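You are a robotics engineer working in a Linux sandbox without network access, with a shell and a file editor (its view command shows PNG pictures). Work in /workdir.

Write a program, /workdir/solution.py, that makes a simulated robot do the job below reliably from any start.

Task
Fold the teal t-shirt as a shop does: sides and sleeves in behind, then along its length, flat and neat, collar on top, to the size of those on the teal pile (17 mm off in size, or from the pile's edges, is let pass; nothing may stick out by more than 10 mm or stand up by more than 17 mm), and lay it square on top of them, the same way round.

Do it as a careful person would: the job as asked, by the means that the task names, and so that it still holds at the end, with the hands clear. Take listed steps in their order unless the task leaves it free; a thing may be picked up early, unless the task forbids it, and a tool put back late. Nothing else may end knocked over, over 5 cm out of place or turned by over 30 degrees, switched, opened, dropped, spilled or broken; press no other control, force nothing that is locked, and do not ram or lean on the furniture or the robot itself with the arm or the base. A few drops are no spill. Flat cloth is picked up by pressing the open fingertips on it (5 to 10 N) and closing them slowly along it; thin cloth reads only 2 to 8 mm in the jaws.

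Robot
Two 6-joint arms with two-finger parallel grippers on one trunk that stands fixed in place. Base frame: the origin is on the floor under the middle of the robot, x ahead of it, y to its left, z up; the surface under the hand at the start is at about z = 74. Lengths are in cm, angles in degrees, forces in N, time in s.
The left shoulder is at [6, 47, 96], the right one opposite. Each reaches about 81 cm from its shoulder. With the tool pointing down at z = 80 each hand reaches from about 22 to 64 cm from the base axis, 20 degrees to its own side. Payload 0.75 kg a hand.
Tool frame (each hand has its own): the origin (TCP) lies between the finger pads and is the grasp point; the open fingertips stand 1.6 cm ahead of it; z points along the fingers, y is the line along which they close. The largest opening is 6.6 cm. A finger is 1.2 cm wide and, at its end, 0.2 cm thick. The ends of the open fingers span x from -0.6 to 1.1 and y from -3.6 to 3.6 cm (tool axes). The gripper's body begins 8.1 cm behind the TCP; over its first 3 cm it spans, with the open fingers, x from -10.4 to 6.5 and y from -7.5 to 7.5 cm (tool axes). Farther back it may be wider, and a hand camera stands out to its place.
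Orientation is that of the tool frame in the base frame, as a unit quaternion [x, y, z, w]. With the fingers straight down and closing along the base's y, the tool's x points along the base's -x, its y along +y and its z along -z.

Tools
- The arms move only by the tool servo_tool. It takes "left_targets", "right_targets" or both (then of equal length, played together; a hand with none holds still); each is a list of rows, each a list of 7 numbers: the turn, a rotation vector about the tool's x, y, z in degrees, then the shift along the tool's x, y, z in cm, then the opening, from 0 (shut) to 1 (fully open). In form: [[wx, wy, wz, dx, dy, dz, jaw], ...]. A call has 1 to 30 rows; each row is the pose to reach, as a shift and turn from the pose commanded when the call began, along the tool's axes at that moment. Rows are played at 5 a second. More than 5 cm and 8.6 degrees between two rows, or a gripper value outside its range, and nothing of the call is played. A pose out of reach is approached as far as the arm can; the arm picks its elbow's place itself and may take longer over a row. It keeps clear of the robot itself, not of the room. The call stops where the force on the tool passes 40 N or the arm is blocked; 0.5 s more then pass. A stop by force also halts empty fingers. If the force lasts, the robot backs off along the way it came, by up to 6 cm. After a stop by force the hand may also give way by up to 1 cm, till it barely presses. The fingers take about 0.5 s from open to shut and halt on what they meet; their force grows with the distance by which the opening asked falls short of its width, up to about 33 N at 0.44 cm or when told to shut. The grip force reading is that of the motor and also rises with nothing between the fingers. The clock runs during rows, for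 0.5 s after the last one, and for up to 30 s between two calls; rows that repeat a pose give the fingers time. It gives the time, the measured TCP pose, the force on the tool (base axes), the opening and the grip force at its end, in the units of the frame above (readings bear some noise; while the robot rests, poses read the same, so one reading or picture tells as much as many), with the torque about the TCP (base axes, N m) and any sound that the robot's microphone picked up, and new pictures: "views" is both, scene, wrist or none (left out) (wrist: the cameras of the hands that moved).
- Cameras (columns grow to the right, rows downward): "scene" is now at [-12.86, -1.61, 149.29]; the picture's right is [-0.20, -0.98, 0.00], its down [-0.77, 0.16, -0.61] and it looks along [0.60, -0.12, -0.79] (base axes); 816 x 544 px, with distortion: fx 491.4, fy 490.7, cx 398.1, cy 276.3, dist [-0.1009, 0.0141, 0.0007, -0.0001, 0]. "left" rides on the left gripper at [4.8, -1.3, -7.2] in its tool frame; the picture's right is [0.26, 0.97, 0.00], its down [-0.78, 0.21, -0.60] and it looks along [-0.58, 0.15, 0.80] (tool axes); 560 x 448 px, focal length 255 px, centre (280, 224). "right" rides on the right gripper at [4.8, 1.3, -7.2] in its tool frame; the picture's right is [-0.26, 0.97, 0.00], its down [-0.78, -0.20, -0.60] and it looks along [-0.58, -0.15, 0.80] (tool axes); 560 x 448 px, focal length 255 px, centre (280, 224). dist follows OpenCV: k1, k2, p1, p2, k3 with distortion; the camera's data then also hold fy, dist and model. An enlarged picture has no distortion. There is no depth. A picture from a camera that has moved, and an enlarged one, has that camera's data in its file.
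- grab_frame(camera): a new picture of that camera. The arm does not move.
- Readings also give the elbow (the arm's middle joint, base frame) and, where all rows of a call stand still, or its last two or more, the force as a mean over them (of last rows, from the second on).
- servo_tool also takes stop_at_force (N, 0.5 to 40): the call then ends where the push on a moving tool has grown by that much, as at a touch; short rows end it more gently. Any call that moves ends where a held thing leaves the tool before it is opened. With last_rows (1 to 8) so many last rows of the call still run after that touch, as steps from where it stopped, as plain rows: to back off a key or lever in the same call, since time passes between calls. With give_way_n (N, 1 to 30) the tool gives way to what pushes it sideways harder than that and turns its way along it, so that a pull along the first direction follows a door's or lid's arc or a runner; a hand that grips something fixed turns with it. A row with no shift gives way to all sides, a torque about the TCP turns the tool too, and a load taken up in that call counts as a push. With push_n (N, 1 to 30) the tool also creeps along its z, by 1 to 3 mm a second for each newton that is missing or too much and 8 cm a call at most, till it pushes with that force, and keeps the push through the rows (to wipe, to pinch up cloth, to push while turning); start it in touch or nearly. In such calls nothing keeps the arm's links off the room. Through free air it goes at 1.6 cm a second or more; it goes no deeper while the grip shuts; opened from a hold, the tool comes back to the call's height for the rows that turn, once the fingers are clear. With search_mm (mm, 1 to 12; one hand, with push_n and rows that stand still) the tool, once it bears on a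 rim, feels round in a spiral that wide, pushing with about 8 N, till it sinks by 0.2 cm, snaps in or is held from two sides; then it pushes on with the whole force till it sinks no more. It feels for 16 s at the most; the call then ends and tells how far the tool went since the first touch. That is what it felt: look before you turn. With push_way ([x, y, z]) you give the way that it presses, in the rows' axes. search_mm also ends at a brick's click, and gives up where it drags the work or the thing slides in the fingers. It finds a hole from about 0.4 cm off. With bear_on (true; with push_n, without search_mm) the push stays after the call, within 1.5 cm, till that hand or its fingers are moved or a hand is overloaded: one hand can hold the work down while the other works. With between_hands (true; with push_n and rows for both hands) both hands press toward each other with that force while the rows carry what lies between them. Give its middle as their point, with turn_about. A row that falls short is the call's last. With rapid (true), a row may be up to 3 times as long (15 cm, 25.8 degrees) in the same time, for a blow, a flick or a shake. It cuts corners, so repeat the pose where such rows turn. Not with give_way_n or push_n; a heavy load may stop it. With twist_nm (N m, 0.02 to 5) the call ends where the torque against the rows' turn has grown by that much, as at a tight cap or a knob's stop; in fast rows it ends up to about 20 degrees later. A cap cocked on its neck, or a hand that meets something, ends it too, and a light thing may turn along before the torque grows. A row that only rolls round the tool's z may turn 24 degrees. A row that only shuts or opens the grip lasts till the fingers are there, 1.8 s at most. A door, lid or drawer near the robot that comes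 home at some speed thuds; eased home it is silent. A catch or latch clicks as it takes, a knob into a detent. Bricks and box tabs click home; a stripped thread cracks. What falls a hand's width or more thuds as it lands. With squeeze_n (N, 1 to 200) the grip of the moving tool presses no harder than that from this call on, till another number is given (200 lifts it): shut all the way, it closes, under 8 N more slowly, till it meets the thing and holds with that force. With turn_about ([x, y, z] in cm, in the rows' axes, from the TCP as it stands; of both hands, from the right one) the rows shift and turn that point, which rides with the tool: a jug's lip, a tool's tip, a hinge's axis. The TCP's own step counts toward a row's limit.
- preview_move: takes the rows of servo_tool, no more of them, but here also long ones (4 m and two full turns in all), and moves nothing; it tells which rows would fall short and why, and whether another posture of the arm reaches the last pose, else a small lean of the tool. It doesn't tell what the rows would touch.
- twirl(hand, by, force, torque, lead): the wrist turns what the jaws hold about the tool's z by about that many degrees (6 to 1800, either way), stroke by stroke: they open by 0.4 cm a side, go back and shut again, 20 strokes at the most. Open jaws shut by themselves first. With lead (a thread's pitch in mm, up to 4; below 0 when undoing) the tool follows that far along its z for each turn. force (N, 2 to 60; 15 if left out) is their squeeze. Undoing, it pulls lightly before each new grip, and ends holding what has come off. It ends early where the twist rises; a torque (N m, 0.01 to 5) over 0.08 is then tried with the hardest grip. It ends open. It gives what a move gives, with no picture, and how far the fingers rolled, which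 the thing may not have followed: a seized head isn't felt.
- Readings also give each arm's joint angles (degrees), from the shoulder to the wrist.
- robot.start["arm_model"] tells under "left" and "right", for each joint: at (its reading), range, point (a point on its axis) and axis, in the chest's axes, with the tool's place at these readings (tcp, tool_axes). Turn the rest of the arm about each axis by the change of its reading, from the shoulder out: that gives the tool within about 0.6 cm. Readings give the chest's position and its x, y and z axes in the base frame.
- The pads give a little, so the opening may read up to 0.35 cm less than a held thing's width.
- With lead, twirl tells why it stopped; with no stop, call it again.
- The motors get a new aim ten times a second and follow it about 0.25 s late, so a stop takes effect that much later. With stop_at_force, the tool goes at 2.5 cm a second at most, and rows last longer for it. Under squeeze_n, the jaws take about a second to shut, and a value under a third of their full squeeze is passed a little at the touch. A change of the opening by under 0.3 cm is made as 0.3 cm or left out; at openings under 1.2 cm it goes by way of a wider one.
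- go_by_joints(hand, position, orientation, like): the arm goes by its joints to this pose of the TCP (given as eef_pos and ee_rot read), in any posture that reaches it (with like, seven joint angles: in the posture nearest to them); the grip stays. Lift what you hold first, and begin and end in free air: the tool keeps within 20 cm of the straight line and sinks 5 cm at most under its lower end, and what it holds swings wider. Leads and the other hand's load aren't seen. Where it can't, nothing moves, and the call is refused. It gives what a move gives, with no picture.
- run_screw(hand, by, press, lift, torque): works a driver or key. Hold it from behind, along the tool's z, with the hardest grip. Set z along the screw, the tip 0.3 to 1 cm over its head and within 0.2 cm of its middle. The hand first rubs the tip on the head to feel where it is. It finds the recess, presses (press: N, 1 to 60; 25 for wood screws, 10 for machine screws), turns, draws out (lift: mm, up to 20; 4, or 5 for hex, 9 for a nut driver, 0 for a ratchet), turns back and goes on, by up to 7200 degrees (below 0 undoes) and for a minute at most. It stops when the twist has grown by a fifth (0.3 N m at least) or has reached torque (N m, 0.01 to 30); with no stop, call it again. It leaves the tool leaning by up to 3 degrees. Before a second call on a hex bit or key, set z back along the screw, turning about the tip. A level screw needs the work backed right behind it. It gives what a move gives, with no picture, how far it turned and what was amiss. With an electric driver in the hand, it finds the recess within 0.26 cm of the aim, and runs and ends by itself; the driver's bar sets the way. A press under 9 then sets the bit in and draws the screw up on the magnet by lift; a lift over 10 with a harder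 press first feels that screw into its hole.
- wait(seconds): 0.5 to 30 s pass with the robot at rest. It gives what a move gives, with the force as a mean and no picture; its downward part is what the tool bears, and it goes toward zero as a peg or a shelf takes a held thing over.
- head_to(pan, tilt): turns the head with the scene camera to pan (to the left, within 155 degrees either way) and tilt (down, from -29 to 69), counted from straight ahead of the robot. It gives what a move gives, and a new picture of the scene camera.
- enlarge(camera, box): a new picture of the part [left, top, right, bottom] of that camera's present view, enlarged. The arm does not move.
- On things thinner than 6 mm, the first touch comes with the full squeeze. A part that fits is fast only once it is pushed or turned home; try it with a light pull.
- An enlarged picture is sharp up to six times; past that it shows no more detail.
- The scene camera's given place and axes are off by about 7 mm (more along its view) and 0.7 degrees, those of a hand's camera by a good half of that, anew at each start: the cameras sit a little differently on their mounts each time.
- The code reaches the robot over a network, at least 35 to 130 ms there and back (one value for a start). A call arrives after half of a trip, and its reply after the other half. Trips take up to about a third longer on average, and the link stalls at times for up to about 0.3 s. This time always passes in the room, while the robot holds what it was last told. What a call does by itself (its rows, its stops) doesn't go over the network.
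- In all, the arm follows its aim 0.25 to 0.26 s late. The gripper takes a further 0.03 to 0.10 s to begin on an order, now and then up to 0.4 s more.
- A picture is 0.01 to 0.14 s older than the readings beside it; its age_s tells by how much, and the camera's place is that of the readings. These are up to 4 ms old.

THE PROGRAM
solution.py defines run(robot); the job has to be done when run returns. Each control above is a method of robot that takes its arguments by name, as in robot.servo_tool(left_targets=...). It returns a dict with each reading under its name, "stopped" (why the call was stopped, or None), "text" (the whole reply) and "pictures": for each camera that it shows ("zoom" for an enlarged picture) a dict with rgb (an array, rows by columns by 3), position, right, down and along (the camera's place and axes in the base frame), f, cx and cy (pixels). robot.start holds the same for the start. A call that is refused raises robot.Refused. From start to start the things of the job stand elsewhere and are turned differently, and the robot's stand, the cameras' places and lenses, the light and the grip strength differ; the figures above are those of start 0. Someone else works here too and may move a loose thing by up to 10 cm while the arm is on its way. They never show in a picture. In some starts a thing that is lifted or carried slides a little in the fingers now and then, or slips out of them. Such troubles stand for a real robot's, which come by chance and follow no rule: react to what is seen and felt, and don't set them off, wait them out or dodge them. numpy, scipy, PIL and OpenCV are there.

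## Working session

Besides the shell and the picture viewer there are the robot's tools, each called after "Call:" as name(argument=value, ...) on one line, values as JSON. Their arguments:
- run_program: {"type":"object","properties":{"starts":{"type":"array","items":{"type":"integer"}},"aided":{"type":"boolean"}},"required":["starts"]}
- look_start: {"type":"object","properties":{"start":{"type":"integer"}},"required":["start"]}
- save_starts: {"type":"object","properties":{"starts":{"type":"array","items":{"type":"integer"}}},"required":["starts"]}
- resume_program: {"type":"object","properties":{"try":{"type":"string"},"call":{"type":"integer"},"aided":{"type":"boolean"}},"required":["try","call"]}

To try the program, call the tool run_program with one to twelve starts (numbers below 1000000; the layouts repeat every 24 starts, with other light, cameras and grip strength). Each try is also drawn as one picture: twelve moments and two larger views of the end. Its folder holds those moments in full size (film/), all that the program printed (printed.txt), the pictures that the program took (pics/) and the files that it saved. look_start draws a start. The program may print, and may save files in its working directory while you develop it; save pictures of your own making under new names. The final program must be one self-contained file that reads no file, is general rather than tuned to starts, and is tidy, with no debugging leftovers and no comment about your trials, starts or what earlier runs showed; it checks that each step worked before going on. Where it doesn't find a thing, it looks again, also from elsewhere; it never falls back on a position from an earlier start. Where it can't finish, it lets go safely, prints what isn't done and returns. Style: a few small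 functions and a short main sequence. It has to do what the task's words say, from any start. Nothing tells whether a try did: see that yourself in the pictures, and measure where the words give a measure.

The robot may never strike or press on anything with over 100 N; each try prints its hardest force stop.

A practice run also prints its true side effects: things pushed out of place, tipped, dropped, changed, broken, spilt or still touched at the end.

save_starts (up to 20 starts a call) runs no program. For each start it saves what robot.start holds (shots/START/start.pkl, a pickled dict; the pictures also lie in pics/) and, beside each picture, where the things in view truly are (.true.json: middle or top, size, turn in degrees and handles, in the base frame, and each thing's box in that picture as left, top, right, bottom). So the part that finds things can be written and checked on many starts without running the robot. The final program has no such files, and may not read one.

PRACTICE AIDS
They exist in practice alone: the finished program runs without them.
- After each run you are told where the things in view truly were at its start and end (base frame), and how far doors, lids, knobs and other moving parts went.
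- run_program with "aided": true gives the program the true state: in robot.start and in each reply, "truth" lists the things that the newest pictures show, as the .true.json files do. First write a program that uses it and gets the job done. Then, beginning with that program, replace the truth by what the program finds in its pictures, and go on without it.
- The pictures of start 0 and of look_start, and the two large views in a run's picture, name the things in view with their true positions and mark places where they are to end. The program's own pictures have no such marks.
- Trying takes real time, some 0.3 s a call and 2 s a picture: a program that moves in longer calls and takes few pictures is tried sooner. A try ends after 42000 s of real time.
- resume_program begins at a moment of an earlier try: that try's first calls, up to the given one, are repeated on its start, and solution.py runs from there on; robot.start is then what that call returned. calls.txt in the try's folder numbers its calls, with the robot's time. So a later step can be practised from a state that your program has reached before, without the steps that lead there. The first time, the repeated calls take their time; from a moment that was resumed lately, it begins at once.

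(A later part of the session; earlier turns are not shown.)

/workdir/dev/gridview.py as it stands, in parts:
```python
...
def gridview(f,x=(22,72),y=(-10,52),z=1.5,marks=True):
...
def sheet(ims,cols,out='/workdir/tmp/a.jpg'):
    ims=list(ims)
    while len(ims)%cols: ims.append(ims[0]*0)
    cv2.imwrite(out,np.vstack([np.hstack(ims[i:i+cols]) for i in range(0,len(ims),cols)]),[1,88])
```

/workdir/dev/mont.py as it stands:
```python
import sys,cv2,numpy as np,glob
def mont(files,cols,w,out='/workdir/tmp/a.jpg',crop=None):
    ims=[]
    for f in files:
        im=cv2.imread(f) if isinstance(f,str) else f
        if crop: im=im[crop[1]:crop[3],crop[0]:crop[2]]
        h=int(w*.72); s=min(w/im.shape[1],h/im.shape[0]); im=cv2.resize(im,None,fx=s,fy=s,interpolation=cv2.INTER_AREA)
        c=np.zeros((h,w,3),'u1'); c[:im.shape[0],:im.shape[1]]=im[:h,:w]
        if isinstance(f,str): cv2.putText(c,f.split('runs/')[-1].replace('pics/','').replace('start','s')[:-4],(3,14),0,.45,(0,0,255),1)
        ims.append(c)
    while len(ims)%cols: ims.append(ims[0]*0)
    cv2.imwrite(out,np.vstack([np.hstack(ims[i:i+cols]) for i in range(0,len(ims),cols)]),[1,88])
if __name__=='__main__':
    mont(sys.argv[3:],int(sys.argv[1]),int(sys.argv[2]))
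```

```bash
cd /workdir; cat runs/026*/log.txt | sed 's/ T\[[^]]*\]//g' | cut -c1-250 | awk '/z_pile/{f=1} f||!/^  t=/' | grep -v " edge "; ls runs/026*/*.png | tr '\n' ' '; python3 dev/mont.py 3 640 runs/026_start54/*z_{drawn,laid,end}.png $(ls runs/026_start54/pics/*left.png | tail -2) $(ls runs/026_start54/pics/*right.png | tail -1)
```

```text
[11] PILE MOVED [ 1.69 -0.51]
[11] dump 01_strip
[11] strip area 787 top_z 76.9
[11] box [43.23 41.6 ] 82.29233858331423 42.82664575619476 19.05627170061385 [20.79 43.5 ]
[124] dump 02_slid
[124] slid area 791 top_z 76.9
[124] box [39.43 50.54] 88.25623130188262 43.11633955968654 19.01379463549916 [20.6  43.54]
[126] dump 03_z_slid
[127] pile [ 56.81 -19.6 ] 12.94262409210205
[156] expect [ 53.27 -37.25] -35.65737590789795 [270.   18.    0.   -2.7]
[158] pile [ 55.85 -38.3 ] -27.33234405517579
[190] expect [ 43.79 -18.72] -89.43234405517579 [180.   23.    0.   -2.7]
[193] pile [ 44.55 -18.1 ] -89.99999999999999
[195] pile [ 44.34 -18.01] -88.26429939270018
[218] expect [ 40.3  -17.92] -77.46429939270018 [270.     4.     0.15   2.7 ]
[221] pile [ 39.71 -18.42] -81.38435363769531
[246] expect [40.69 -9.37] -93.9843536376953 [180.     9.     0.15  -1.4 ]
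[248] pile [40.05 -9.35] -90.0
[250] dump 04_z_pile
[250] []
  t=229.6 | l [47.   9.7  8.6] e[-0.   0.6 -1.1] lean16 F[-1  2  2] o4.80 g0 | r [29.9 10.3  8.6] e[ 0.1 -0.4 -0.7] lean16 F[-2 -3  1] o4.80 g0
  t=230.9 | l [47.   9.7  2.4] e[ 0.1  0.3 -0.4] lean16 F[ 1 -1  1] o4.80 g0 | r [29.9 10.3  2.4] e[-0.  -0.1 -0.3] lean16 F[1 2 3] o4.80 g0
  t=231.9 | l [46.9  9.5  0.5] e[-0.1  0.4 -0.3] lean16 F[-2  2  4] o4.80 g0 | r [29.9 10.5  0.3] e[ 0.  -0.1  0.5] lean16 F[-3 -8 10] o4.78 g0
  t=232.7 | l [46.9  9.5  0.1] e[0.  0.3 0.1] lean16 F[-2  2  7] o4.81 g0
  t=234.2 | l [44.3  9.4  0.1] e[0.6 0.1 0. ] lean16 F[ 8 -4  9] o0.45 g6 | r [32.9 10.2  0.3] e[-0.7  0.3  0.5] lean16 F[-5 -5 10] o0.47 g8
  t=235.7 | l [44.6  9.8  3. ] e[-0.7  0.7 -2.6] lean16 F[ 1 -2 -3] o0.20 g33 | r [32.3 10.2  3. ] e[-0.3 -0.4 -2.2] lean16 F[4 9 1] o0.44 g7
[479] held at {'left': array([  5.63, -39.88]), 'right': array([ -6.2, -40.9])} {'left': np.float64(9.086756040229162), 'right': np.float64(8.614536985180575)} {'left': np.float64(-40.516339559686536), 'right': np.float64(-40.516339559686536)}
  t=238.4 | l [46.8 -5.3  8.7] e[-0.2  0.5 -1. ] lean28 F[-8  8  0] o0.20 g32 | r [33.7 -5.3  8.7] e[-0.5 -0.6 -2. ] lean18 F[ 2  5 -2] o0.42 g7
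[636] dump 05_mid
[636] mid (83.1, [[46.2, -7.5, 80.3], [37.7, -7.4, 79.2], [42.4, 22.0, 74.6], [36.8, 22.7, 76.2]], [39.3, 33.5, 74.3])
[636] tail -0.24999923706054616 19.6 -0.5989169508700349 43.750000381469725
  t=240.4 | l [ 46.8 -14.3   5.8] e[ 0.1  0.4 -0.8] lean47 F[-4  6  4] o0.20 g32 | r [ 33.7 -14.2   5.8] e[-0.4 -0.1 -0.9] lean18 F[2 6 1] o0.42 g7
  t=241.2 | l [ 46.8 -14.7   6.6] e[ 0.1  0.5 -1.4] lean48 F[-2  6  4] o0.20 g33 | r [ 34.1 -14.1   6.7] e[-0.8 -0.7 -1.7] lean18 F[-1  0 -2] o0.42 g7
  t=243.7 | l [ 49.8 -14.7  13.6] e[-0.6  0.5 -4.4] lean55 F[ 3 -5 -3] o2.99 g0 | r [ 31.1 -14.1  13.7] e[-0.5 -0.7 -1.7] lean18 F[ 0  0 -3] o3.02 g0
  t=247.0 | l [24. 64. 38.] e[-0.1 -0.5 -0.5] lean0 F[-2 -2 -4] o6.59 g0 | r [ 24. -64.  38.] e[ 0.1  0.2 -0.4] lean0 F[-3  2 -3] o6.60 g0
[921] dump 06_drawn
[921] drawn (80.8, [[45.5, -16.1, 79.0], [38.0, -15.8, 79.1], [42.0, 13.4, 74.6], [36.3, 13.9, 76.2]], [38.6, 24.9, 74.3])
[923] dump 07_z_drawn
[923] collar 0.3336608217831905 [-1.1   0.38] -0.017871127720937352 1.0
[923] v 6.75
  t=251.2 | l [48.  19.2  8.8] e[-0.1  0.3 -0.5] lean16 F[-4  2  0] o4.78 g0 | r [29.9 19.7  9.2] e[ 0.2 -0.5 -1.1] lean36 F[ -4 -10   0] o4.80 g0
  t=252.5 | l [48.  19.2  2.6] e[ 0.1  0.1 -0.1] lean16 F[2 0 2] o4.78 g0 | r [29.9 19.7  3. ] e[ 0.2 -0.5 -0.7] lean36 F[1 0 2] o4.80 g0
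  t=253.6 | l [47.9 19.1  0.5] e[-0.1  0.2  0. ] lean16 F[ 2 -1  2] o4.78 g0 | r [29.7 20.2  1. ] e[ 0.3 -0.4  0.2] lean37 F[ -3 -10   9] o4.80 g0
  t=254.4 | l [47.9 19.1 -0.1] e[-0.1  0.1  0.2] lean16 F[-2  1  8] o4.80 g0
  t=255.9 | l [45.4 19.  -0.1] e[0.6 0.1 0.2] lean16 F[ 8 -2 10] o0.49 g8 | r [32.9 19.4  1. ] e[-0.4  0.1  0.3] lean39 F[0 1 5] o0.36 g18
  t=256.9 | l [45.6 19.2  3.2] e[-0.6  0.4 -2.2] lean16 F[ 4 -3 -3] o0.47 g7 | r [32.3 19.2  3.2] e[-0.1 -0.4 -2. ] lean39 F[3 7 2] o0.34 g33
[1154] held at {'left': array([ 6.07, -6.34]), 'right': array([-6.77, -7.18])} {'left': np.float64(9.35689731774958), 'right': np.float64(9.35689731774958)} {'left': np.float64(-6.75), 'right': np.float64(-6.75)}
  t=261.4 | l [47.1  1.  19. ] e[-0.2  0.4 -3.4] lean26 F[ 6 -6  0] o0.45 g6 | r [33.  1. 19.] e[-0.2 -0.1 -2.8] lean33 F[ 3  9 -1] o0.33 g33
  t=264.5 | l [ 47.1 -14.2   6.6] e[-0.2  0.5 -1. ] lean45 F[-7  8  3] o0.45 g7 | r [ 33.  -14.2   6.6] e[-0.2 -0.  -0.1] lean41 F[0 2 2] o0.33 g34
  t=265.3 | l [ 47.3 -14.7   7.6] e[-0.2  0.4 -1.5] lean47 F[ 3 -2  1] o0.45 g6 | r [ 33.2 -14.2   6.7] e[-0.3 -0.1 -0.3] lean41 F[-2 -2  1] o0.33 g33
  t=267.4 | l [ 50.3 -14.7  14.6] e[-0.4  0.6 -4.5] lean55 F[-1  1 -3] o2.95 g0 | r [ 30.2 -14.2  13.7] e[ 0.  -0.9 -2.1] lean41 F[-1 -1 -3] o2.92 g0
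  t=270.4 | l [24. 64. 38.] e[-0.2  0.1 -0.6] lean0 F[-2 -2 -4] o6.60 g0 | r [ 24. -64.  38.] e[-0.4  0.3 -0.4] lean0 F[-2  2 -4] o6.60 g0
[1701] dump 08_laid
[1701] laid (82.3, [[9.9, -10.4], [8.2, 9.7], [-8.9, 6.7], [-9.4, -11.4]], array([-0.65,  6.75]), [[-5.4, 6.9], [2.5, 6.2], [4.1, -4.4], [-6.4, -4.0]])
[1704] dump 09_z_laid
[1704] []
  t=274.0 | l [40.  15.6  7. ] e[-0.8 -0.4 -0.2] lean10 F[1 0 2] o6.60 g0
  t=276.8 | l [24. 64. 38.] e[ 0.3 -0.1 -0.5] lean0 F[-2 -2 -5] o6.60 g0
[1718] pile [41.4  -9.31] -89.26073789596558
  t=280.6 | r [38.6  5.4  7.6] e[-0.3 -0.6 -0.9] lean14 F[-4 -9  1] o5.60 g0
  t=284.8 | r [ 39.  -27.6   1.6] e[-0.6 -0.2 -1.3] lean22 F[ 2  4 -3] o5.60 g0
  t=285.6 | r [ 36.8 -26.5   1.6] e[-0.4 -0.6 -1.3] lean22 F[ 3  2 -4] o5.60 g0
  t=289.2 | r [ 24. -64.  38.] e[-0.   0.3 -0.4] lean0 F[-2  2 -4] o6.60 g0
[1969] expect [ 50.58 -30.68] -27.160737895965575 [ 0.   23.    0.15  2.7 ]
[1971] pile [ 50.59 -29.53] -23.498558044433587
  t=292.2 | r [ 48.1 -42.4   7.6] e[0.2 0.3 0.1] lean22 F[1 0 2] o5.60 g0
  t=295.9 | r [ 59.8 -19.2   1.6] e[-0.3 -0.7 -0.9] lean22 F[-10  -3   1] o5.60 g0
  t=296.7 | r [ 60.8 -21.4   1.6] e[-0.6 -0.1 -0.9] lean22 F[-10  -2   1] o5.60 g0
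  t=299.9 | r [ 24. -64.  38.] e[ 0.1  0.2 -0.4] lean0 F[-3  2 -3] o6.60 g0
[2151] expect [ 53.03 -11.5 ] 25.101441955566415 [90.   18.    0.15  2.7 ]
[2153] pile [ 52.87 -13.79] 26.565048217773438
  t=303.5 | r [49.1 -1.3  7.6] e[-0.3 -1.1 -1.4] lean23 F[-5 -8  1] o5.60 g0
  t=305.8 | r [ 54.8 -10.3   1.6] e[-1.1  1.  -0.9] lean21 F[-4  6  7] o5.60 g0
  t=307.1 | r [54.1 -7.9  1.6] e[-0.1 -1.  -0.7] lean21 F[-7 -7  7] o5.56 g2
  t=310.4 | r [ 24. -64.  38.] e[-0.3  0.3 -0.5] lean0 F[-2  2 -4] o6.57 g0
[2471] expect [ 55.45 -20.3 ] 16.76504821777344 [270.    7.    0.   -1.4]
[2473] pile [ 56.   -20.24] 23.355499267578125
  t=313.9 | r [ 47.5 -10.    7.6] e[ 0.1 -0.4 -0.9] lean22 F[-7 -8  0] o5.56 g0
  t=316.4 | r [ 52.9 -21.6   1.6] e[-1.3  1.4 -1.4] lean22 F[ 2 10  2] o5.56 g0
  t=317.2 | r [ 51.4 -19.6   1.6] e[-0.2 -0.6 -1.4] lean22 F[4 3 0] o5.56 g0
  t=320.6 | r [ 24. -64.  38.] e[ 0.4  0.  -0.8] lean0 F[-2  1 -3] o6.57 g0
[2701] expect [ 61.63 -27.39] 35.955499267578126 [270.     9.    -0.15   1.4 ]
[2703] pile [ 62.29 -26.42] 42.07501983642578
  t=323.3 | r [ 54.8 -15.9   7.6] e[-0.5 -0.3 -0.8] lean22 F[-3 -2  1] o5.56 g0
  t=326.0 | r [ 58.3 -20.4   1.6] e[-0.5  0.2 -0.9] lean22 F[0 2 1] o5.56 g0
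  t=326.8 | r [ 56.6 -18.6   1.6] e[ 0.4 -1.  -1.1] lean22 F[11  2  5] o5.58 g1
  t=329.4 | r [ 24. -64.  38.] e[ 0.2  0.1 -0.4] lean0 F[-2  3 -4] o6.59 g0
[2871] expect [ 63.8 -28.7] 42.07501983642578 [270.     2.7    0.15   0.  ]
[2873] pile [ 64.5  -29.31] 41.29536819458008
  t=332.1 | r [ 71.8 -39.9   7.6] e[-0.6 -0.8 -1.2] lean27 F[-10  -1   0] o5.59 g0
  t=335.3 | r [ 57.3 -18.1   1.6] e[ 0.1 -0.6 -0.7] lean21 F[3 0 5] o5.59 g0
  t=336.2 | r [ 58.9 -20.    1.6] e[-0.5 -0.2 -1. ] lean21 F[-6 -2  1] o5.59 g0
  t=338.7 | r [ 24. -64.  38.] e[ 0.5  0.1 -0.6] lean0 F[-1 -1 -3] o6.59 g0
[2976] expect [51.92 -9.75] 41.29536819458008 [90.   23.    0.15  0.  ]
[2978] pile [53.23 -8.74] 34.186126708984375
  t=342.4 | r [49.1  3.9  7.6] e[-0.3 -0.6 -1.1] lean29 F[-6 -8  1] o5.59 g0
  t=345.7 | r [ 58.2 -11.9   1.6] e[-0.3  0.2 -0.6] lean22 F[3 5 4] o5.58 g0
  t=346.5 | r [57.6 -9.5  1.6] e[ 0.1 -1.  -0.5] lean23 F[ -7 -10   5] o5.59 g0
  t=349.7 | r [ 24. -64.  38.] e[-0.1  0.3 -0.5] lean0 F[-2  3 -4] o6.60 g0
[3088] expect [ 57.1  -22.36] 14.586126708984377 [270.    14.     0.15  -1.4 ]
[3090] pile [ 59.9  -23.24] 25.08355903625488
  t=353.4 | r [ 51.9 -12.9   7.6] e[-0.4 -0.2 -0.8] lean21 F[-7 -7  0] o5.60 g0
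  t=355.9 | r [ 53.2 -19.1   1.6] e[-1.1  1.1 -1.4] lean22 F[ 5 11  4] o5.62 g0
  t=356.7 | r [ 51.9 -16.9   1.6] e[-0.4 -0.4 -1. ] lean22 F[-6 -5  2] o5.60 g0
  t=359.9 | r [ 24. -64.  38.] e[-0.   0.2 -1.1] lean0 F[ 0  1 -3] o6.60 g0
[3167] expect [ 60.84 -25.8 ] 32.37355903625488 [270.     2.7    0.15   2.7 ]
[3169] pile [ 61.51 -25.74] 35.604549407958984
  t=362.4 | r [ 66.6 -37.8   7.6] e[-0.9 -0.3 -0.8] lean20 F[-8 -2  1] o5.60 g0
  t=364.9 | r [ 55.8 -28.2   1.6] e[-0.2 -0.4 -1.4] lean22 F[ 8 -1  4] o5.62 g1
  t=365.7 | r [ 56.3 -30.6   1.6] e[-0.8  1.3 -1.4] lean22 F[5 5 3] o5.60 g0
  t=367.9 | r [ 24. -64.  38.] e[ 0.4  0.3 -1.2] lean0 F[ 0  0 -3] o6.60 g0
[3229] expect [ 56.69 -18.02] 11.304549407958984 [90.    9.   -0.15 -2.7 ]
[3231] pile [ 57.93 -17.81] 12.264778137207028
[3232] dump 10_end
[3232] end (82.3, [[-10.9, -11.7], [9.1, -10.5], [7.1, 9.6], [-8.8, 8.9]], array([-2.61,  7.81]), [[-6.6, 6.5], [2.3, 6.0], [3.4, -4.6], [-7.5, -3.9]])
[3234] dump 11_z_end
[3234] []
runs/026_start54/01_strip.png runs/026_start54/02_slid.png runs/026_start54/03_z_slid.png runs/026_start54/04_z_pile.png runs/026_start54/05_mid.png runs/026_start54/06_drawn.png runs/026_start54/07_z_drawn.png runs/026_start54/08_laid.png runs/026_start54/09_z_laid.png runs/026_start54/10_end.png runs/026_start54/11_z_end.png runs/026_start54/film.png 
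```

View /workdir/tmp/a.jpg

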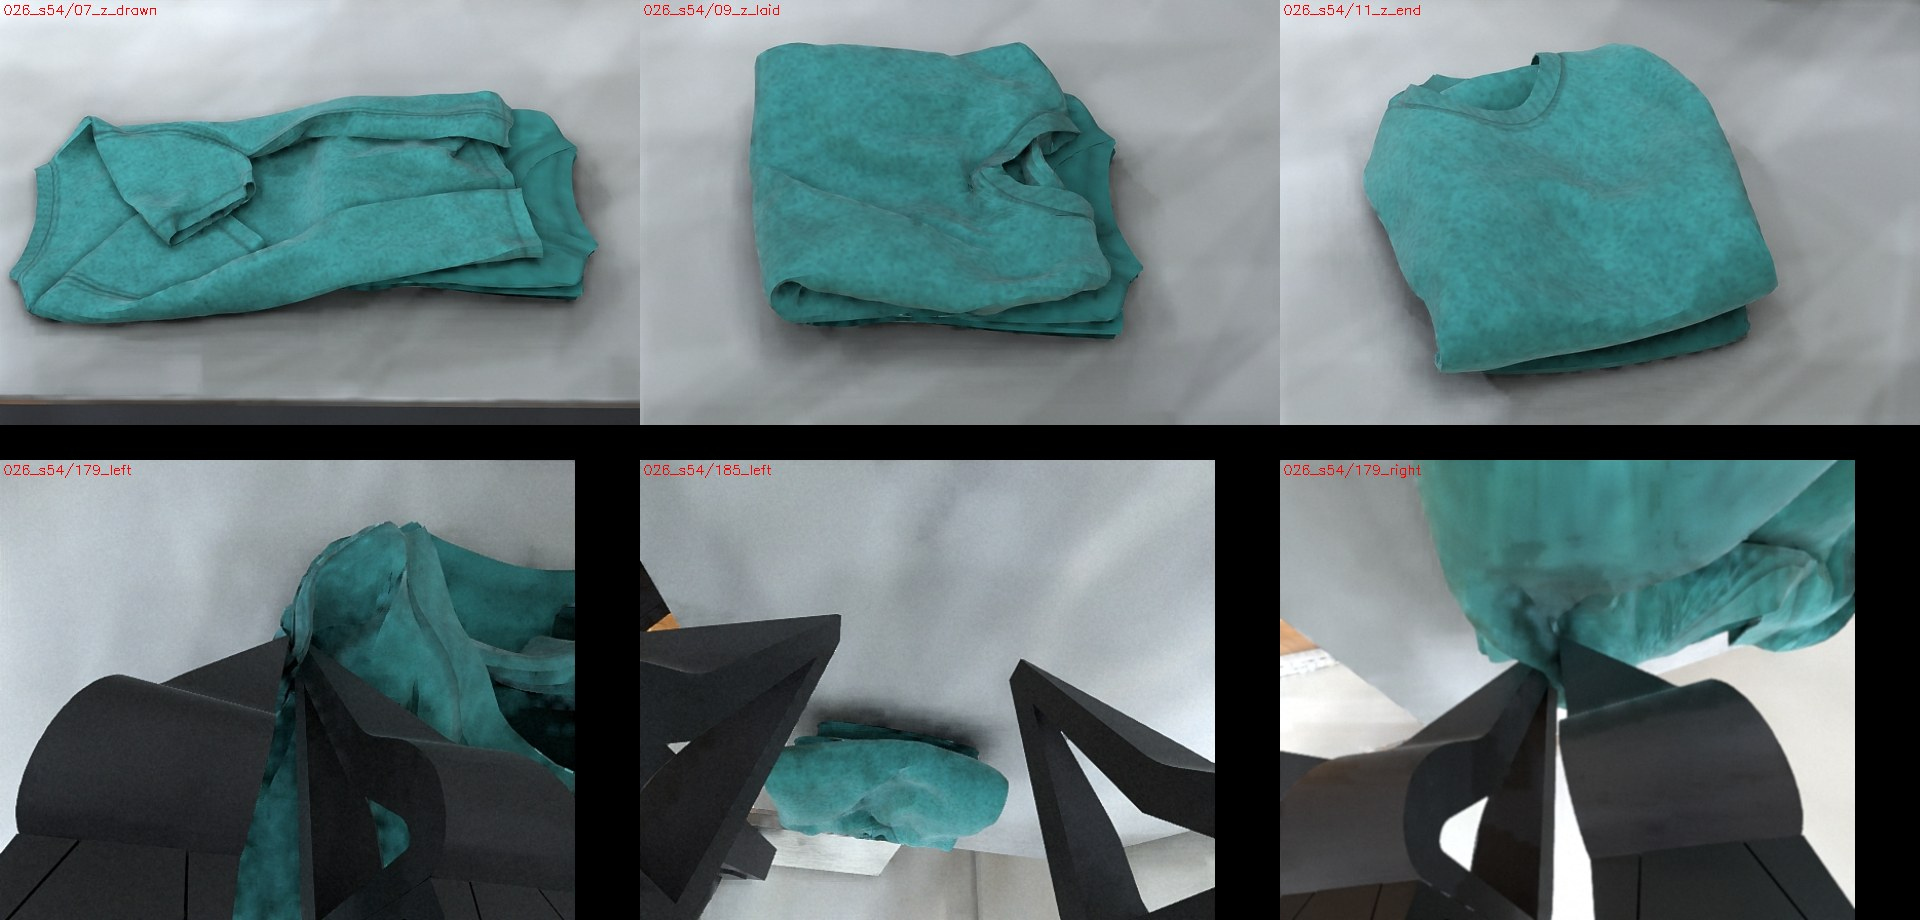

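```bash
cd /workdir; python3 - <<'E'
import json,glob,pickle
for n in sorted(map(int,[p.split('/')[-1] for p in glob.glob('shots/*')])):
    out=[]
    for f in sorted(glob.glob(f'shots/{n}/pics/*.true.json')):
        T=json.load(open(f))['things']; out.append((f.split('_')[-1][:5],len(T),sum('folded' in t['name'] for t in T)))
    print(n,out)
f=sorted(glob.glob('shots/6/pics/*scene.true.json'))[0]
for t in json.load(open(f))['things']: print(t)
E
grep -h -E "\] (half|strip|turned|oneside) area" runs/0{13,15,21,22}*/log.txt | cut -c1-80 | awk '{print $2,$4,$6}' | sort | tr '\n' ';'
python3 - <<'E'
import cv2,numpy as np
a=cv2.imread('/workdir/runs/026_start54/pics/185_left.png')[250:448,80:420]; a=cv2.resize(a[::-1,::-1],None,fx=3,fy=3,interpolation=cv2.INTER_CUBIC)
b=cv2.imread('/workdir/runs/026_start54/09_z_laid.png'); b=cv2.resize(b,None,fx=1020/b.shape[1],fy=1020/b.shape[1])
cv2.imwrite('/workdir/tmp/a.jpg',np.vstack([a,b]))
E
```

```text
0 [('left.', 3, 2), ('right', 3, 2), ('scene', 3, 2)]
1 [('left.', 3, 2), ('right', 3, 2), ('scene', 3, 2)]
2 [('left.', 3, 2), ('right', 3, 2), ('scene', 3, 2)]
3 [('left.', 3, 2), ('right', 3, 2), ('scene', 3, 2)]
4 [('left.', 3, 2), ('right', 3, 2), ('scene', 3, 2)]
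5 [('left.', 3, 2), ('right', 3, 2), ('scene', 3, 2)]
6 [('left.', 3, 2), ('right', 3, 2), ('scene', 3, 2)]
7 [('left.', 3, 2), ('right', 3, 2), ('scene', 3, 2)]
8 [('left.', 3, 2), ('right', 3, 2), ('scene', 3, 2)]
9 [('left.', 3, 2), ('right', 3, 2), ('scene', 3, 2)]
10 [('left.', 3, 2), ('right', 3, 2), ('scene', 3, 2)]
11 [('left.', 3, 2), ('right', 3, 2), ('scene', 3, 2)]
12 [('left.', 3, 2), ('right', 3, 2), ('scene', 3, 2)]
13 [('left.', 3, 2), ('right', 3, 2), ('scene', 3, 2)]
14 [('left.', 3, 2), ('right', 3, 2), ('scene', 3, 2)]
15 [('left.', 3, 2), ('right', 3, 2), ('scene', 3, 2)]
16 [('left.', 3, 2), ('right', 3, 2), ('scene', 3, 2)]
17 [('left.', 3, 2), ('right', 3, 2), ('scene', 3, 2)]
18 [('left.', 3, 2), ('right', 3, 2), ('scene', 3, 2)]
19 [('left.', 3, 2), ('right', 3, 2), ('scene', 3, 2)]
20 [('left.', 3, 2), ('right', 3, 2), ('scene', 3, 2)]
21 [('left.', 3, 2), ('right', 3, 2), ('scene', 3, 2)]
22 [('left.', 3, 2), ('right', 3, 2), ('scene', 3, 2)]
23 [('left.', 3, 2), ('right', 3, 2), ('scene', 3, 2)]
24 [('left.', 3, 2), ('right', 3, 2), ('scene', 3, 2)]
25 [('left.', 3, 2), ('right', 3, 2), ('scene', 3, 2)]
26 [('left.', 3, 2), ('right', 3, 2), ('scene', 3, 2)]
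27 [('left.', 1, 0), ('right', 1, 0), ('scene', 1, 0)]
48 [('left.', 3, 2), ('right', 3, 2), ('scene', 3, 2)]
49 [('left.', 3, 2), ('right', 3, 2), ('scene', 3, 2)]
{'name': 'teal t-shirt', 'centre': [46.8, 10.2, 76.2], 'corners': [[35.7, 11.5, 75.5], [44.5, 0.9, 75.6], [57.9, 10.3, 75.1], [44.6, 22.9, 74.5]], 'top_z': 80.5, 'own_corners': [[41.3, 9.3, 74.3], [47.3, 10.6, 74.2], [48.3, 3.3, 74.1], [45.7, 22.4, 74.2]], 'lies_open': 0.22, 'neck': [52.2, 12.3, 74.2], 'box': [329, 246, 443, 337]}
{'name': 'folded teal t-shirt', 'centre': [56.6, -19.8, 77.1], 'size': [18.9, 22.9, 2.1], 'yaw': -76.0, 'tilt': 0, 'foot_top_z': [76.1, 78.2], 'box': [498, 224, 609, 309]}
{'name': 'folded teal t-shirt', 'centre': [57.6, -18.5, 75.0], 'size': [18.9, 22.9, 2.1], 'yaw': -79.0, 'tilt': 0, 'foot_top_z': [73.8, 76.2], 'box': [494, 235, 600, 313]}
half 396 ;half 426 ;half 433 78.8;half 435 ;half 441 78.5;half 446 78.3;half 450 79.3;half 458 78.7;half 458 79.2;half 459 ;oneside 1039 ;oneside 1049 76.9;oneside 1056 ;oneside 1060 ;oneside 1111 76.9;oneside 1115 76.9;oneside 1116 77.0;oneside 1132 ;oneside 1133 ;oneside 1134 77.1;oneside 1146 76.9;oneside 1182 76.8;oneside 1185 76.8;oneside 1194 ;strip 753 ;strip 759 ;strip 760 77.4;strip 768 ;strip 774 ;strip 781 78.5;strip 787 76.9;strip 787 76.9;strip 787 79.4;strip 788 76.9;strip 798 77.9;strip 799 ;strip 820 77.4;strip 839 78.6;
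```

View /workdir/tmp/a.jpg

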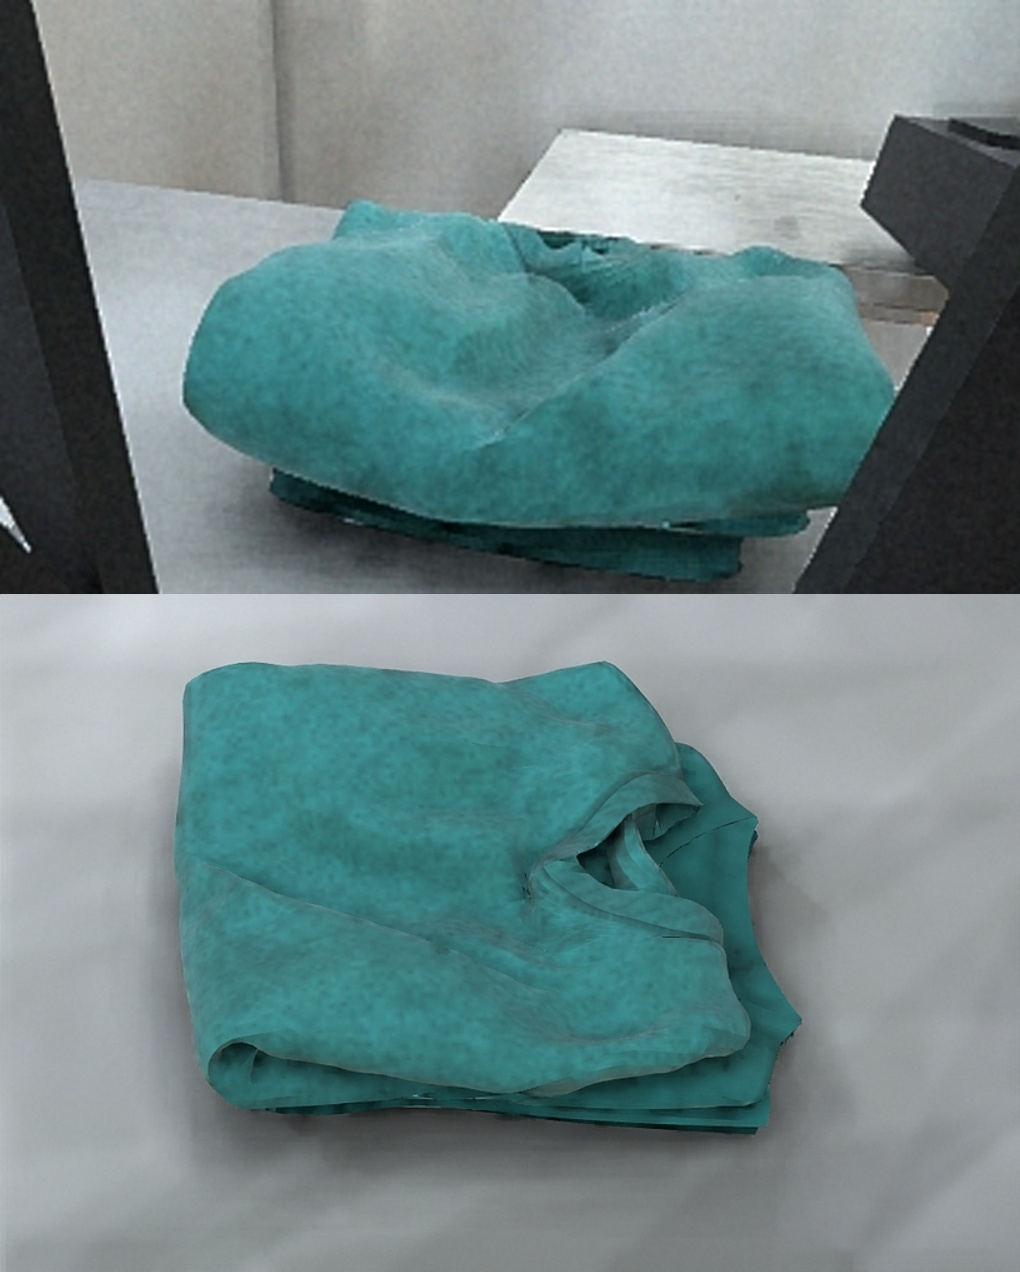

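```bash
cd /workdir
for s in 50 51 52 53 54 55 56 57 58 59 60 61; do echo "== $s"; grep -v -E "^  t=|dump| edge |err|variant" runs/015_start$s/log.txt | sed 's/np.float64//g; s/^\[[0-9]*\] //' | awk '/strip area/{print; exit} {print}' | sed -E 's/([0-9]\.[0-9]{2})[0-9]+/\1/g' | cut -c1-170; done
```

```text
== 50
pile [39.5, -22.3, 77.1] -6.0
cigar area 499 top_z 79.2
held area 544 top_z 78.2
length 48.29
D 47.81
diag area 919 top_z 78.7
fit [49.91 37.15] 40.56 0.95 0.01
D 36.34
flip area 1233 top_z 77.3
parts [ 1. 44. 42. 81.  1.] [(0.96), (1.0), (1.0), (1.0)] 80 [-0.99 -0.64] 79 [-0.48 -0.16]
face 0.04
D 39.05
oneside area 1134 top_z 77.1
parts [ 1. 40. 44. 88.  1.] [(0.99), (0.98), (0.95), (1.0)] 93 [1.64 0.39] 87 [-0.45 -0.66]
face 0.00
strip area 820 top_z 77.4
== 51
pile [48.8, -42.9, 77.1] -21.0
cigar area 457 top_z 79.9
held area 532 top_z 77.8
length 48.78
D 48.19
diag area 852 top_z 77.4
fit [49.54 37.83] 39.08 0.98 0.00
D 36.26
flip area 1080 top_z 77.6
parts [ 1. 43. 43. 84.  1.] [(0.99), (1.0), (1.0), (0.98)] 75 [-4.55  0.75] 83 [-0.09  0.28]
face 0.04
MISS {'right': 0.0}
D 38.4
oneside area 1116 top_z 77.0
parts [ 1. 40. 43. 86.  1.] [(0.96), (1.0), (0.98), (0.95)] 87 [2.6  0.97] 85 [-0.35 -0.39]
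face 0.00
MISS {'right': 0.0, 'left': 0.38}
MISS {'right': 0.0, 'left': 0.29}
MISS {'right': 0.0, 'left': 0.35}
TROUBLE no grip
END (76.9, [[-33.7, -44.4], [-40.9, -22.0], [-74.7, -27.2], [-73.4, -56.6]], array([-76.92, -48.8 ]))
== 52
pile [46.4, -31.4, 77.1] 1.0
cigar area 474 top_z 80.5
held area 610 top_z 78.8
length 48.23
D 47.64
diag area 910 top_z 78.3
fit [51.8  37.61] 42.33 1.0 0.00
D 38.38
flip area 1051 top_z 76.7
parts [ 1. 44. 43. 78.  1.] [(0.96), (0.98), (1.0), (1.0)] 64 [-7.26  0.55] 72 [ 0.07 -0.79]
face 0.04
D 38.6
oneside area 1185 top_z 76.8
parts [ 1. 41. 43. 88.  1.] [(0.99), (0.98), (1.0), (0.98)] 89 [ 1.15 -0.16] 88 [-0.03 -0.31]
face 0.00
strip area 798 top_z 77.9
== 53
pile [41.8, -29.6, 77.1] -23.0
cigar area 420 top_z 79.3
held area 480 top_z 80.0
length 43.49
D 42.89
diag area 563 top_z 78.2
fit [27.99 37.69] 66.82 0.52 0.00
held area 610 top_z 78.9
length 41.99
D 41.40
diag area 823 top_z 78.2
fit [61.64 36.51] 10.04 0.52 0.00
held area 643 top_z 77.8
length 47.59
D 46.99
diag area 987 top_z 78.0
fit [57.14 33.55] 25.03 0.78 0.00
D 36.49
flip area 1038 top_z 77.1
parts [ 1. 47. 37. 59.  0.] [(0.54), (0.31), (0.55), (0.92)] 97 [-4.18 15.71] 80 [0.55 5.05]
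face 0.02
TROUBLE no flip fit
END (77.1, [[-24.9, -40.1], [-22.7, -37.5], [-55.2, -7.8], [-70.1, -38.2]], array([-31.94, -22.19]))
== 54
pile [56.6, -19.7, 77.1] 14.0
cigar area 570 top_z 78.5
held area 592 top_z 78.7
length 46.45
D 45.85
diag area 548 top_z 78.1
fit [43.15 33.61] 43.74 0.87 0.01
D 29.76
flip area 877 top_z 77.7
parts [ 1. 42. 38. 91.  1.] [(0.7), (0.95), (1.0), (0.65)] 59 [-12.76   5.48] 83 [-3.06 -0.12]
face 0.04
D 38.6
oneside area 1111 top_z 76.9
parts [ 1. 42. 43. 83.  1.] [(1.0), (1.0), (1.0), (1.0)] 86 [2.1  1.18] 82 [ 0.06 -0.56]
face 0.01
strip area 788 top_z 76.9
== 55
pile [37.0, -35.1, 77.1] 3.0
cigar area 428 top_z 80.8
held area 519 top_z 78.2
length 47.53
D 46.94
diag area 876 top_z 79.0
fit [51.18 35.46] 37.47 1.0 0.00
D 35.48
flip area 1117 top_z 77.2
parts [ 1. 44. 40. 77.  1.] [(0.98), (0.98), (1.0), (1.0)] 67 [-5.38 -0.19] 72 [ 0.34 -0.53]
face 0.04
D 38.4
oneside area 1182 top_z 76.8
parts [ 1. 41. 43. 90.  1.] [(0.99), (1.0), (1.0), (0.98)] 91 [ 0.59 -0.18] 90 [-0.31 -0.09]
face 0.00
strip area 781 top_z 78.5
== 56
pile [40.5, -30.1, 77.1] -18.0
cigar area 435 top_z 78.7
held area 635 top_z 78.1
length 48.71
D 48.13
diag area 791 top_z 78.0
fit [51.3  36.57] 38.22 0.97 0.00
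D 36.46
flip area 1150 top_z 76.7
parts [ 1. 44. 42. 85.  1.] [(0.94), (1.0), (1.0), (1.0)] 65 [-6.25  0.4 ] 89 [-1.    1.13]
face 0.04
D 38.6
oneside area 1146 top_z 76.9
parts [ 1. 41. 43. 90.  1.] [(0.82), (0.98), (0.98), (1.0)] 91 [0.92 0.49] 75 [-1.   -2.14]
face 0.00
strip area 787 top_z 79.4
== 57
pile [43.0, -29.7, 77.1] 31.0
cigar area 468 top_z 79.7
held area 642 top_z 79.1
length 47.43
MISS {'right': 0.0}
MISS {'right': 0.0}
MISS {'right': 0.0}
TROUBLE no grip
END (78.4, [[-45.9, -10.1], [-35.6, 5.5], [-65.5, 37.4], [-66.9, 33.3]], array([-48.24,  21.85]))
== 58
pile [52.2, -20.1, 77.1] -14.0
cigar area 505 top_z 78.6
held area 495 top_z 80.2
length 41.48
D 40.92
diag area 476 top_z 78.6
fit [40.61 42.16] 34.76 0.57 0.05
held area 488 top_z 79.2
length 45.71
D 45.14
diag area 346 top_z 78.4
fit [36.8  24.82] 60.18 0.26 0.00
held area 604 top_z 78.5
length 45.39
D 44.79
diag area 745 top_z 78.6
fit [49.39 36.31] 42.42 0.73 0.03
D 35.76
flip area 1191 top_z 77.2
parts [ 1. 44. 41. 82.  1.] [(0.98), (0.98), (1.0), (1.0)] 76 [-3.23 -0.43] 78 [ 0.18 -0.19]
face 0.01
D 37.74
flip area 1240 top_z 76.2
parts [ 1. 45. 44. 86.  1.] [(0.98), (0.93), (1.0), (0.98)] 82 [-3.47  0.04] 86 [-0.39 -0.24]
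face 0.04
D 38.4
oneside area 1049 top_z 76.9
parts [ 1. 41. 43. 82.  1.] [(0.99), (1.0), (0.98), (0.98)] 98 [4.67 3.33] 83 [-0.53 -0.08]
face 0.00
strip area 839 top_z 78.6
== 59
pile [39.5, -34.3, 77.1] 26.0
cigar area 592 top_z 77.8
held area 540 top_z 79.1
length 45.41
D 44.99
diag area 984 top_z 77.8
fit [57.49 31.47] 19.36 0.73 0.00
D 34.53
flip area 1175 top_z 77.0
parts [ 1. 50. 29. 80.  0.] [(0.51), (0.24), (0.5), (0.92)] 103 [-4.56 15.42] 85 [-4.47  3.09]
face 0.00
TROUBLE no flip fit
END (77.0, [[-41.2, -7.8], [-35.3, -8.3], [-34.8, 37.9], [-68.2, 28.6]], array([-27.87,  11.49]))
== 60
pile [49.0, -25.5, 77.1] -12.0
cigar area 460 top_z 80.2
held area 564 top_z 78.2
length 49.14
D 48.55
diag area 854 top_z 78.1
fit [50.35 37.34] 35.51 0.97 0.00
D 35.78
flip area 958 top_z 77.3
parts [ 1. 45. 42. 82.  1.] [(0.98), (1.0), (0.5), (1.0)] 85 [-8.3   9.21] 75 [-0.39 -0.52]
face 0.03
D 27.69
flip area 1014 top_z 78.4
parts [ 1. 43. 33. 79.  1.] [(0.98), (0.98), (0.62), (1.0)] 104 [-2.05 10.98] 77 [ 0.45 -0.79]
face 0.02
D 28.74
flip area 1076 top_z 78.0
parts [ 1. 43. 34. 85.  1.] [(0.66), (0.83), (0.88), (0.95)] 97 [ 9.63 11.06] 66 [-3.1  -3.73]
face 0.01
D 29.95
flip area 982 top_z 78.2
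parts [ 1. 45. 37. 79.  1.] [(0.59), (0.9), (0.98), (1.0)] 84 [6.31 5.76] 72 [-3.93 -1.3 ]
face 0.00
MISS {'right': 0.31, 'left': 0.0}
TROUBLE not flat
END (78.4, [[-22.0, -38.6], [-20.9, -12.7], [-49.0, -6.7], [-57.2, -35.2]], array([-59.44, -24.7 ]))
== 61
pile [55.5, -23.8, 77.1] -12.0
cigar area 452 top_z 79.9
held area 549 top_z 78.7
length 47.13
D 46.55
diag area 746 top_z 78.1
fit [49.31 35.28] 38.01 0.98 0.00
D 34.09
flip area 1177 top_z 76.3
parts [ 1. 43. 40. 86.  1.] [(0.96), (1.0), (1.0), (1.0)] 78 [-3.41  0.11] 85 [-0.55  0.23]
face 0.04
D 38.4
oneside area 1115 top_z 76.9
parts [ 1. 41. 42. 88.  1.] [(0.99), (0.98), (0.98), (1.0)] 91 [1.2  0.86] 87 [-0.46 -0.18]
face 0.01
strip area 760 top_z 77.4
```

```bash
cd /workdir; python3 - <<'E'
import sys,glob; sys.path.insert(0,'dev')
from gridview import *
for name,tag,ys in (('a','flip',(-8,56)),('b','oneside',(-8,56)),('c','strip',(-8,56)),('d','diag',(-8,56))):
    ims=[]
    for s in range(50,62):
        fs=sorted(glob.glob(f'runs/015_start{s}/??_{tag}.png'))
        if fs: ims.append(gridview(fs[0 if tag in('flip','diag') else -1],x=(20,74),y=ys,z=.75))
    sheet(ims,4,f'tmp/{name}.jpg')
E
```

```text
(no output)
```

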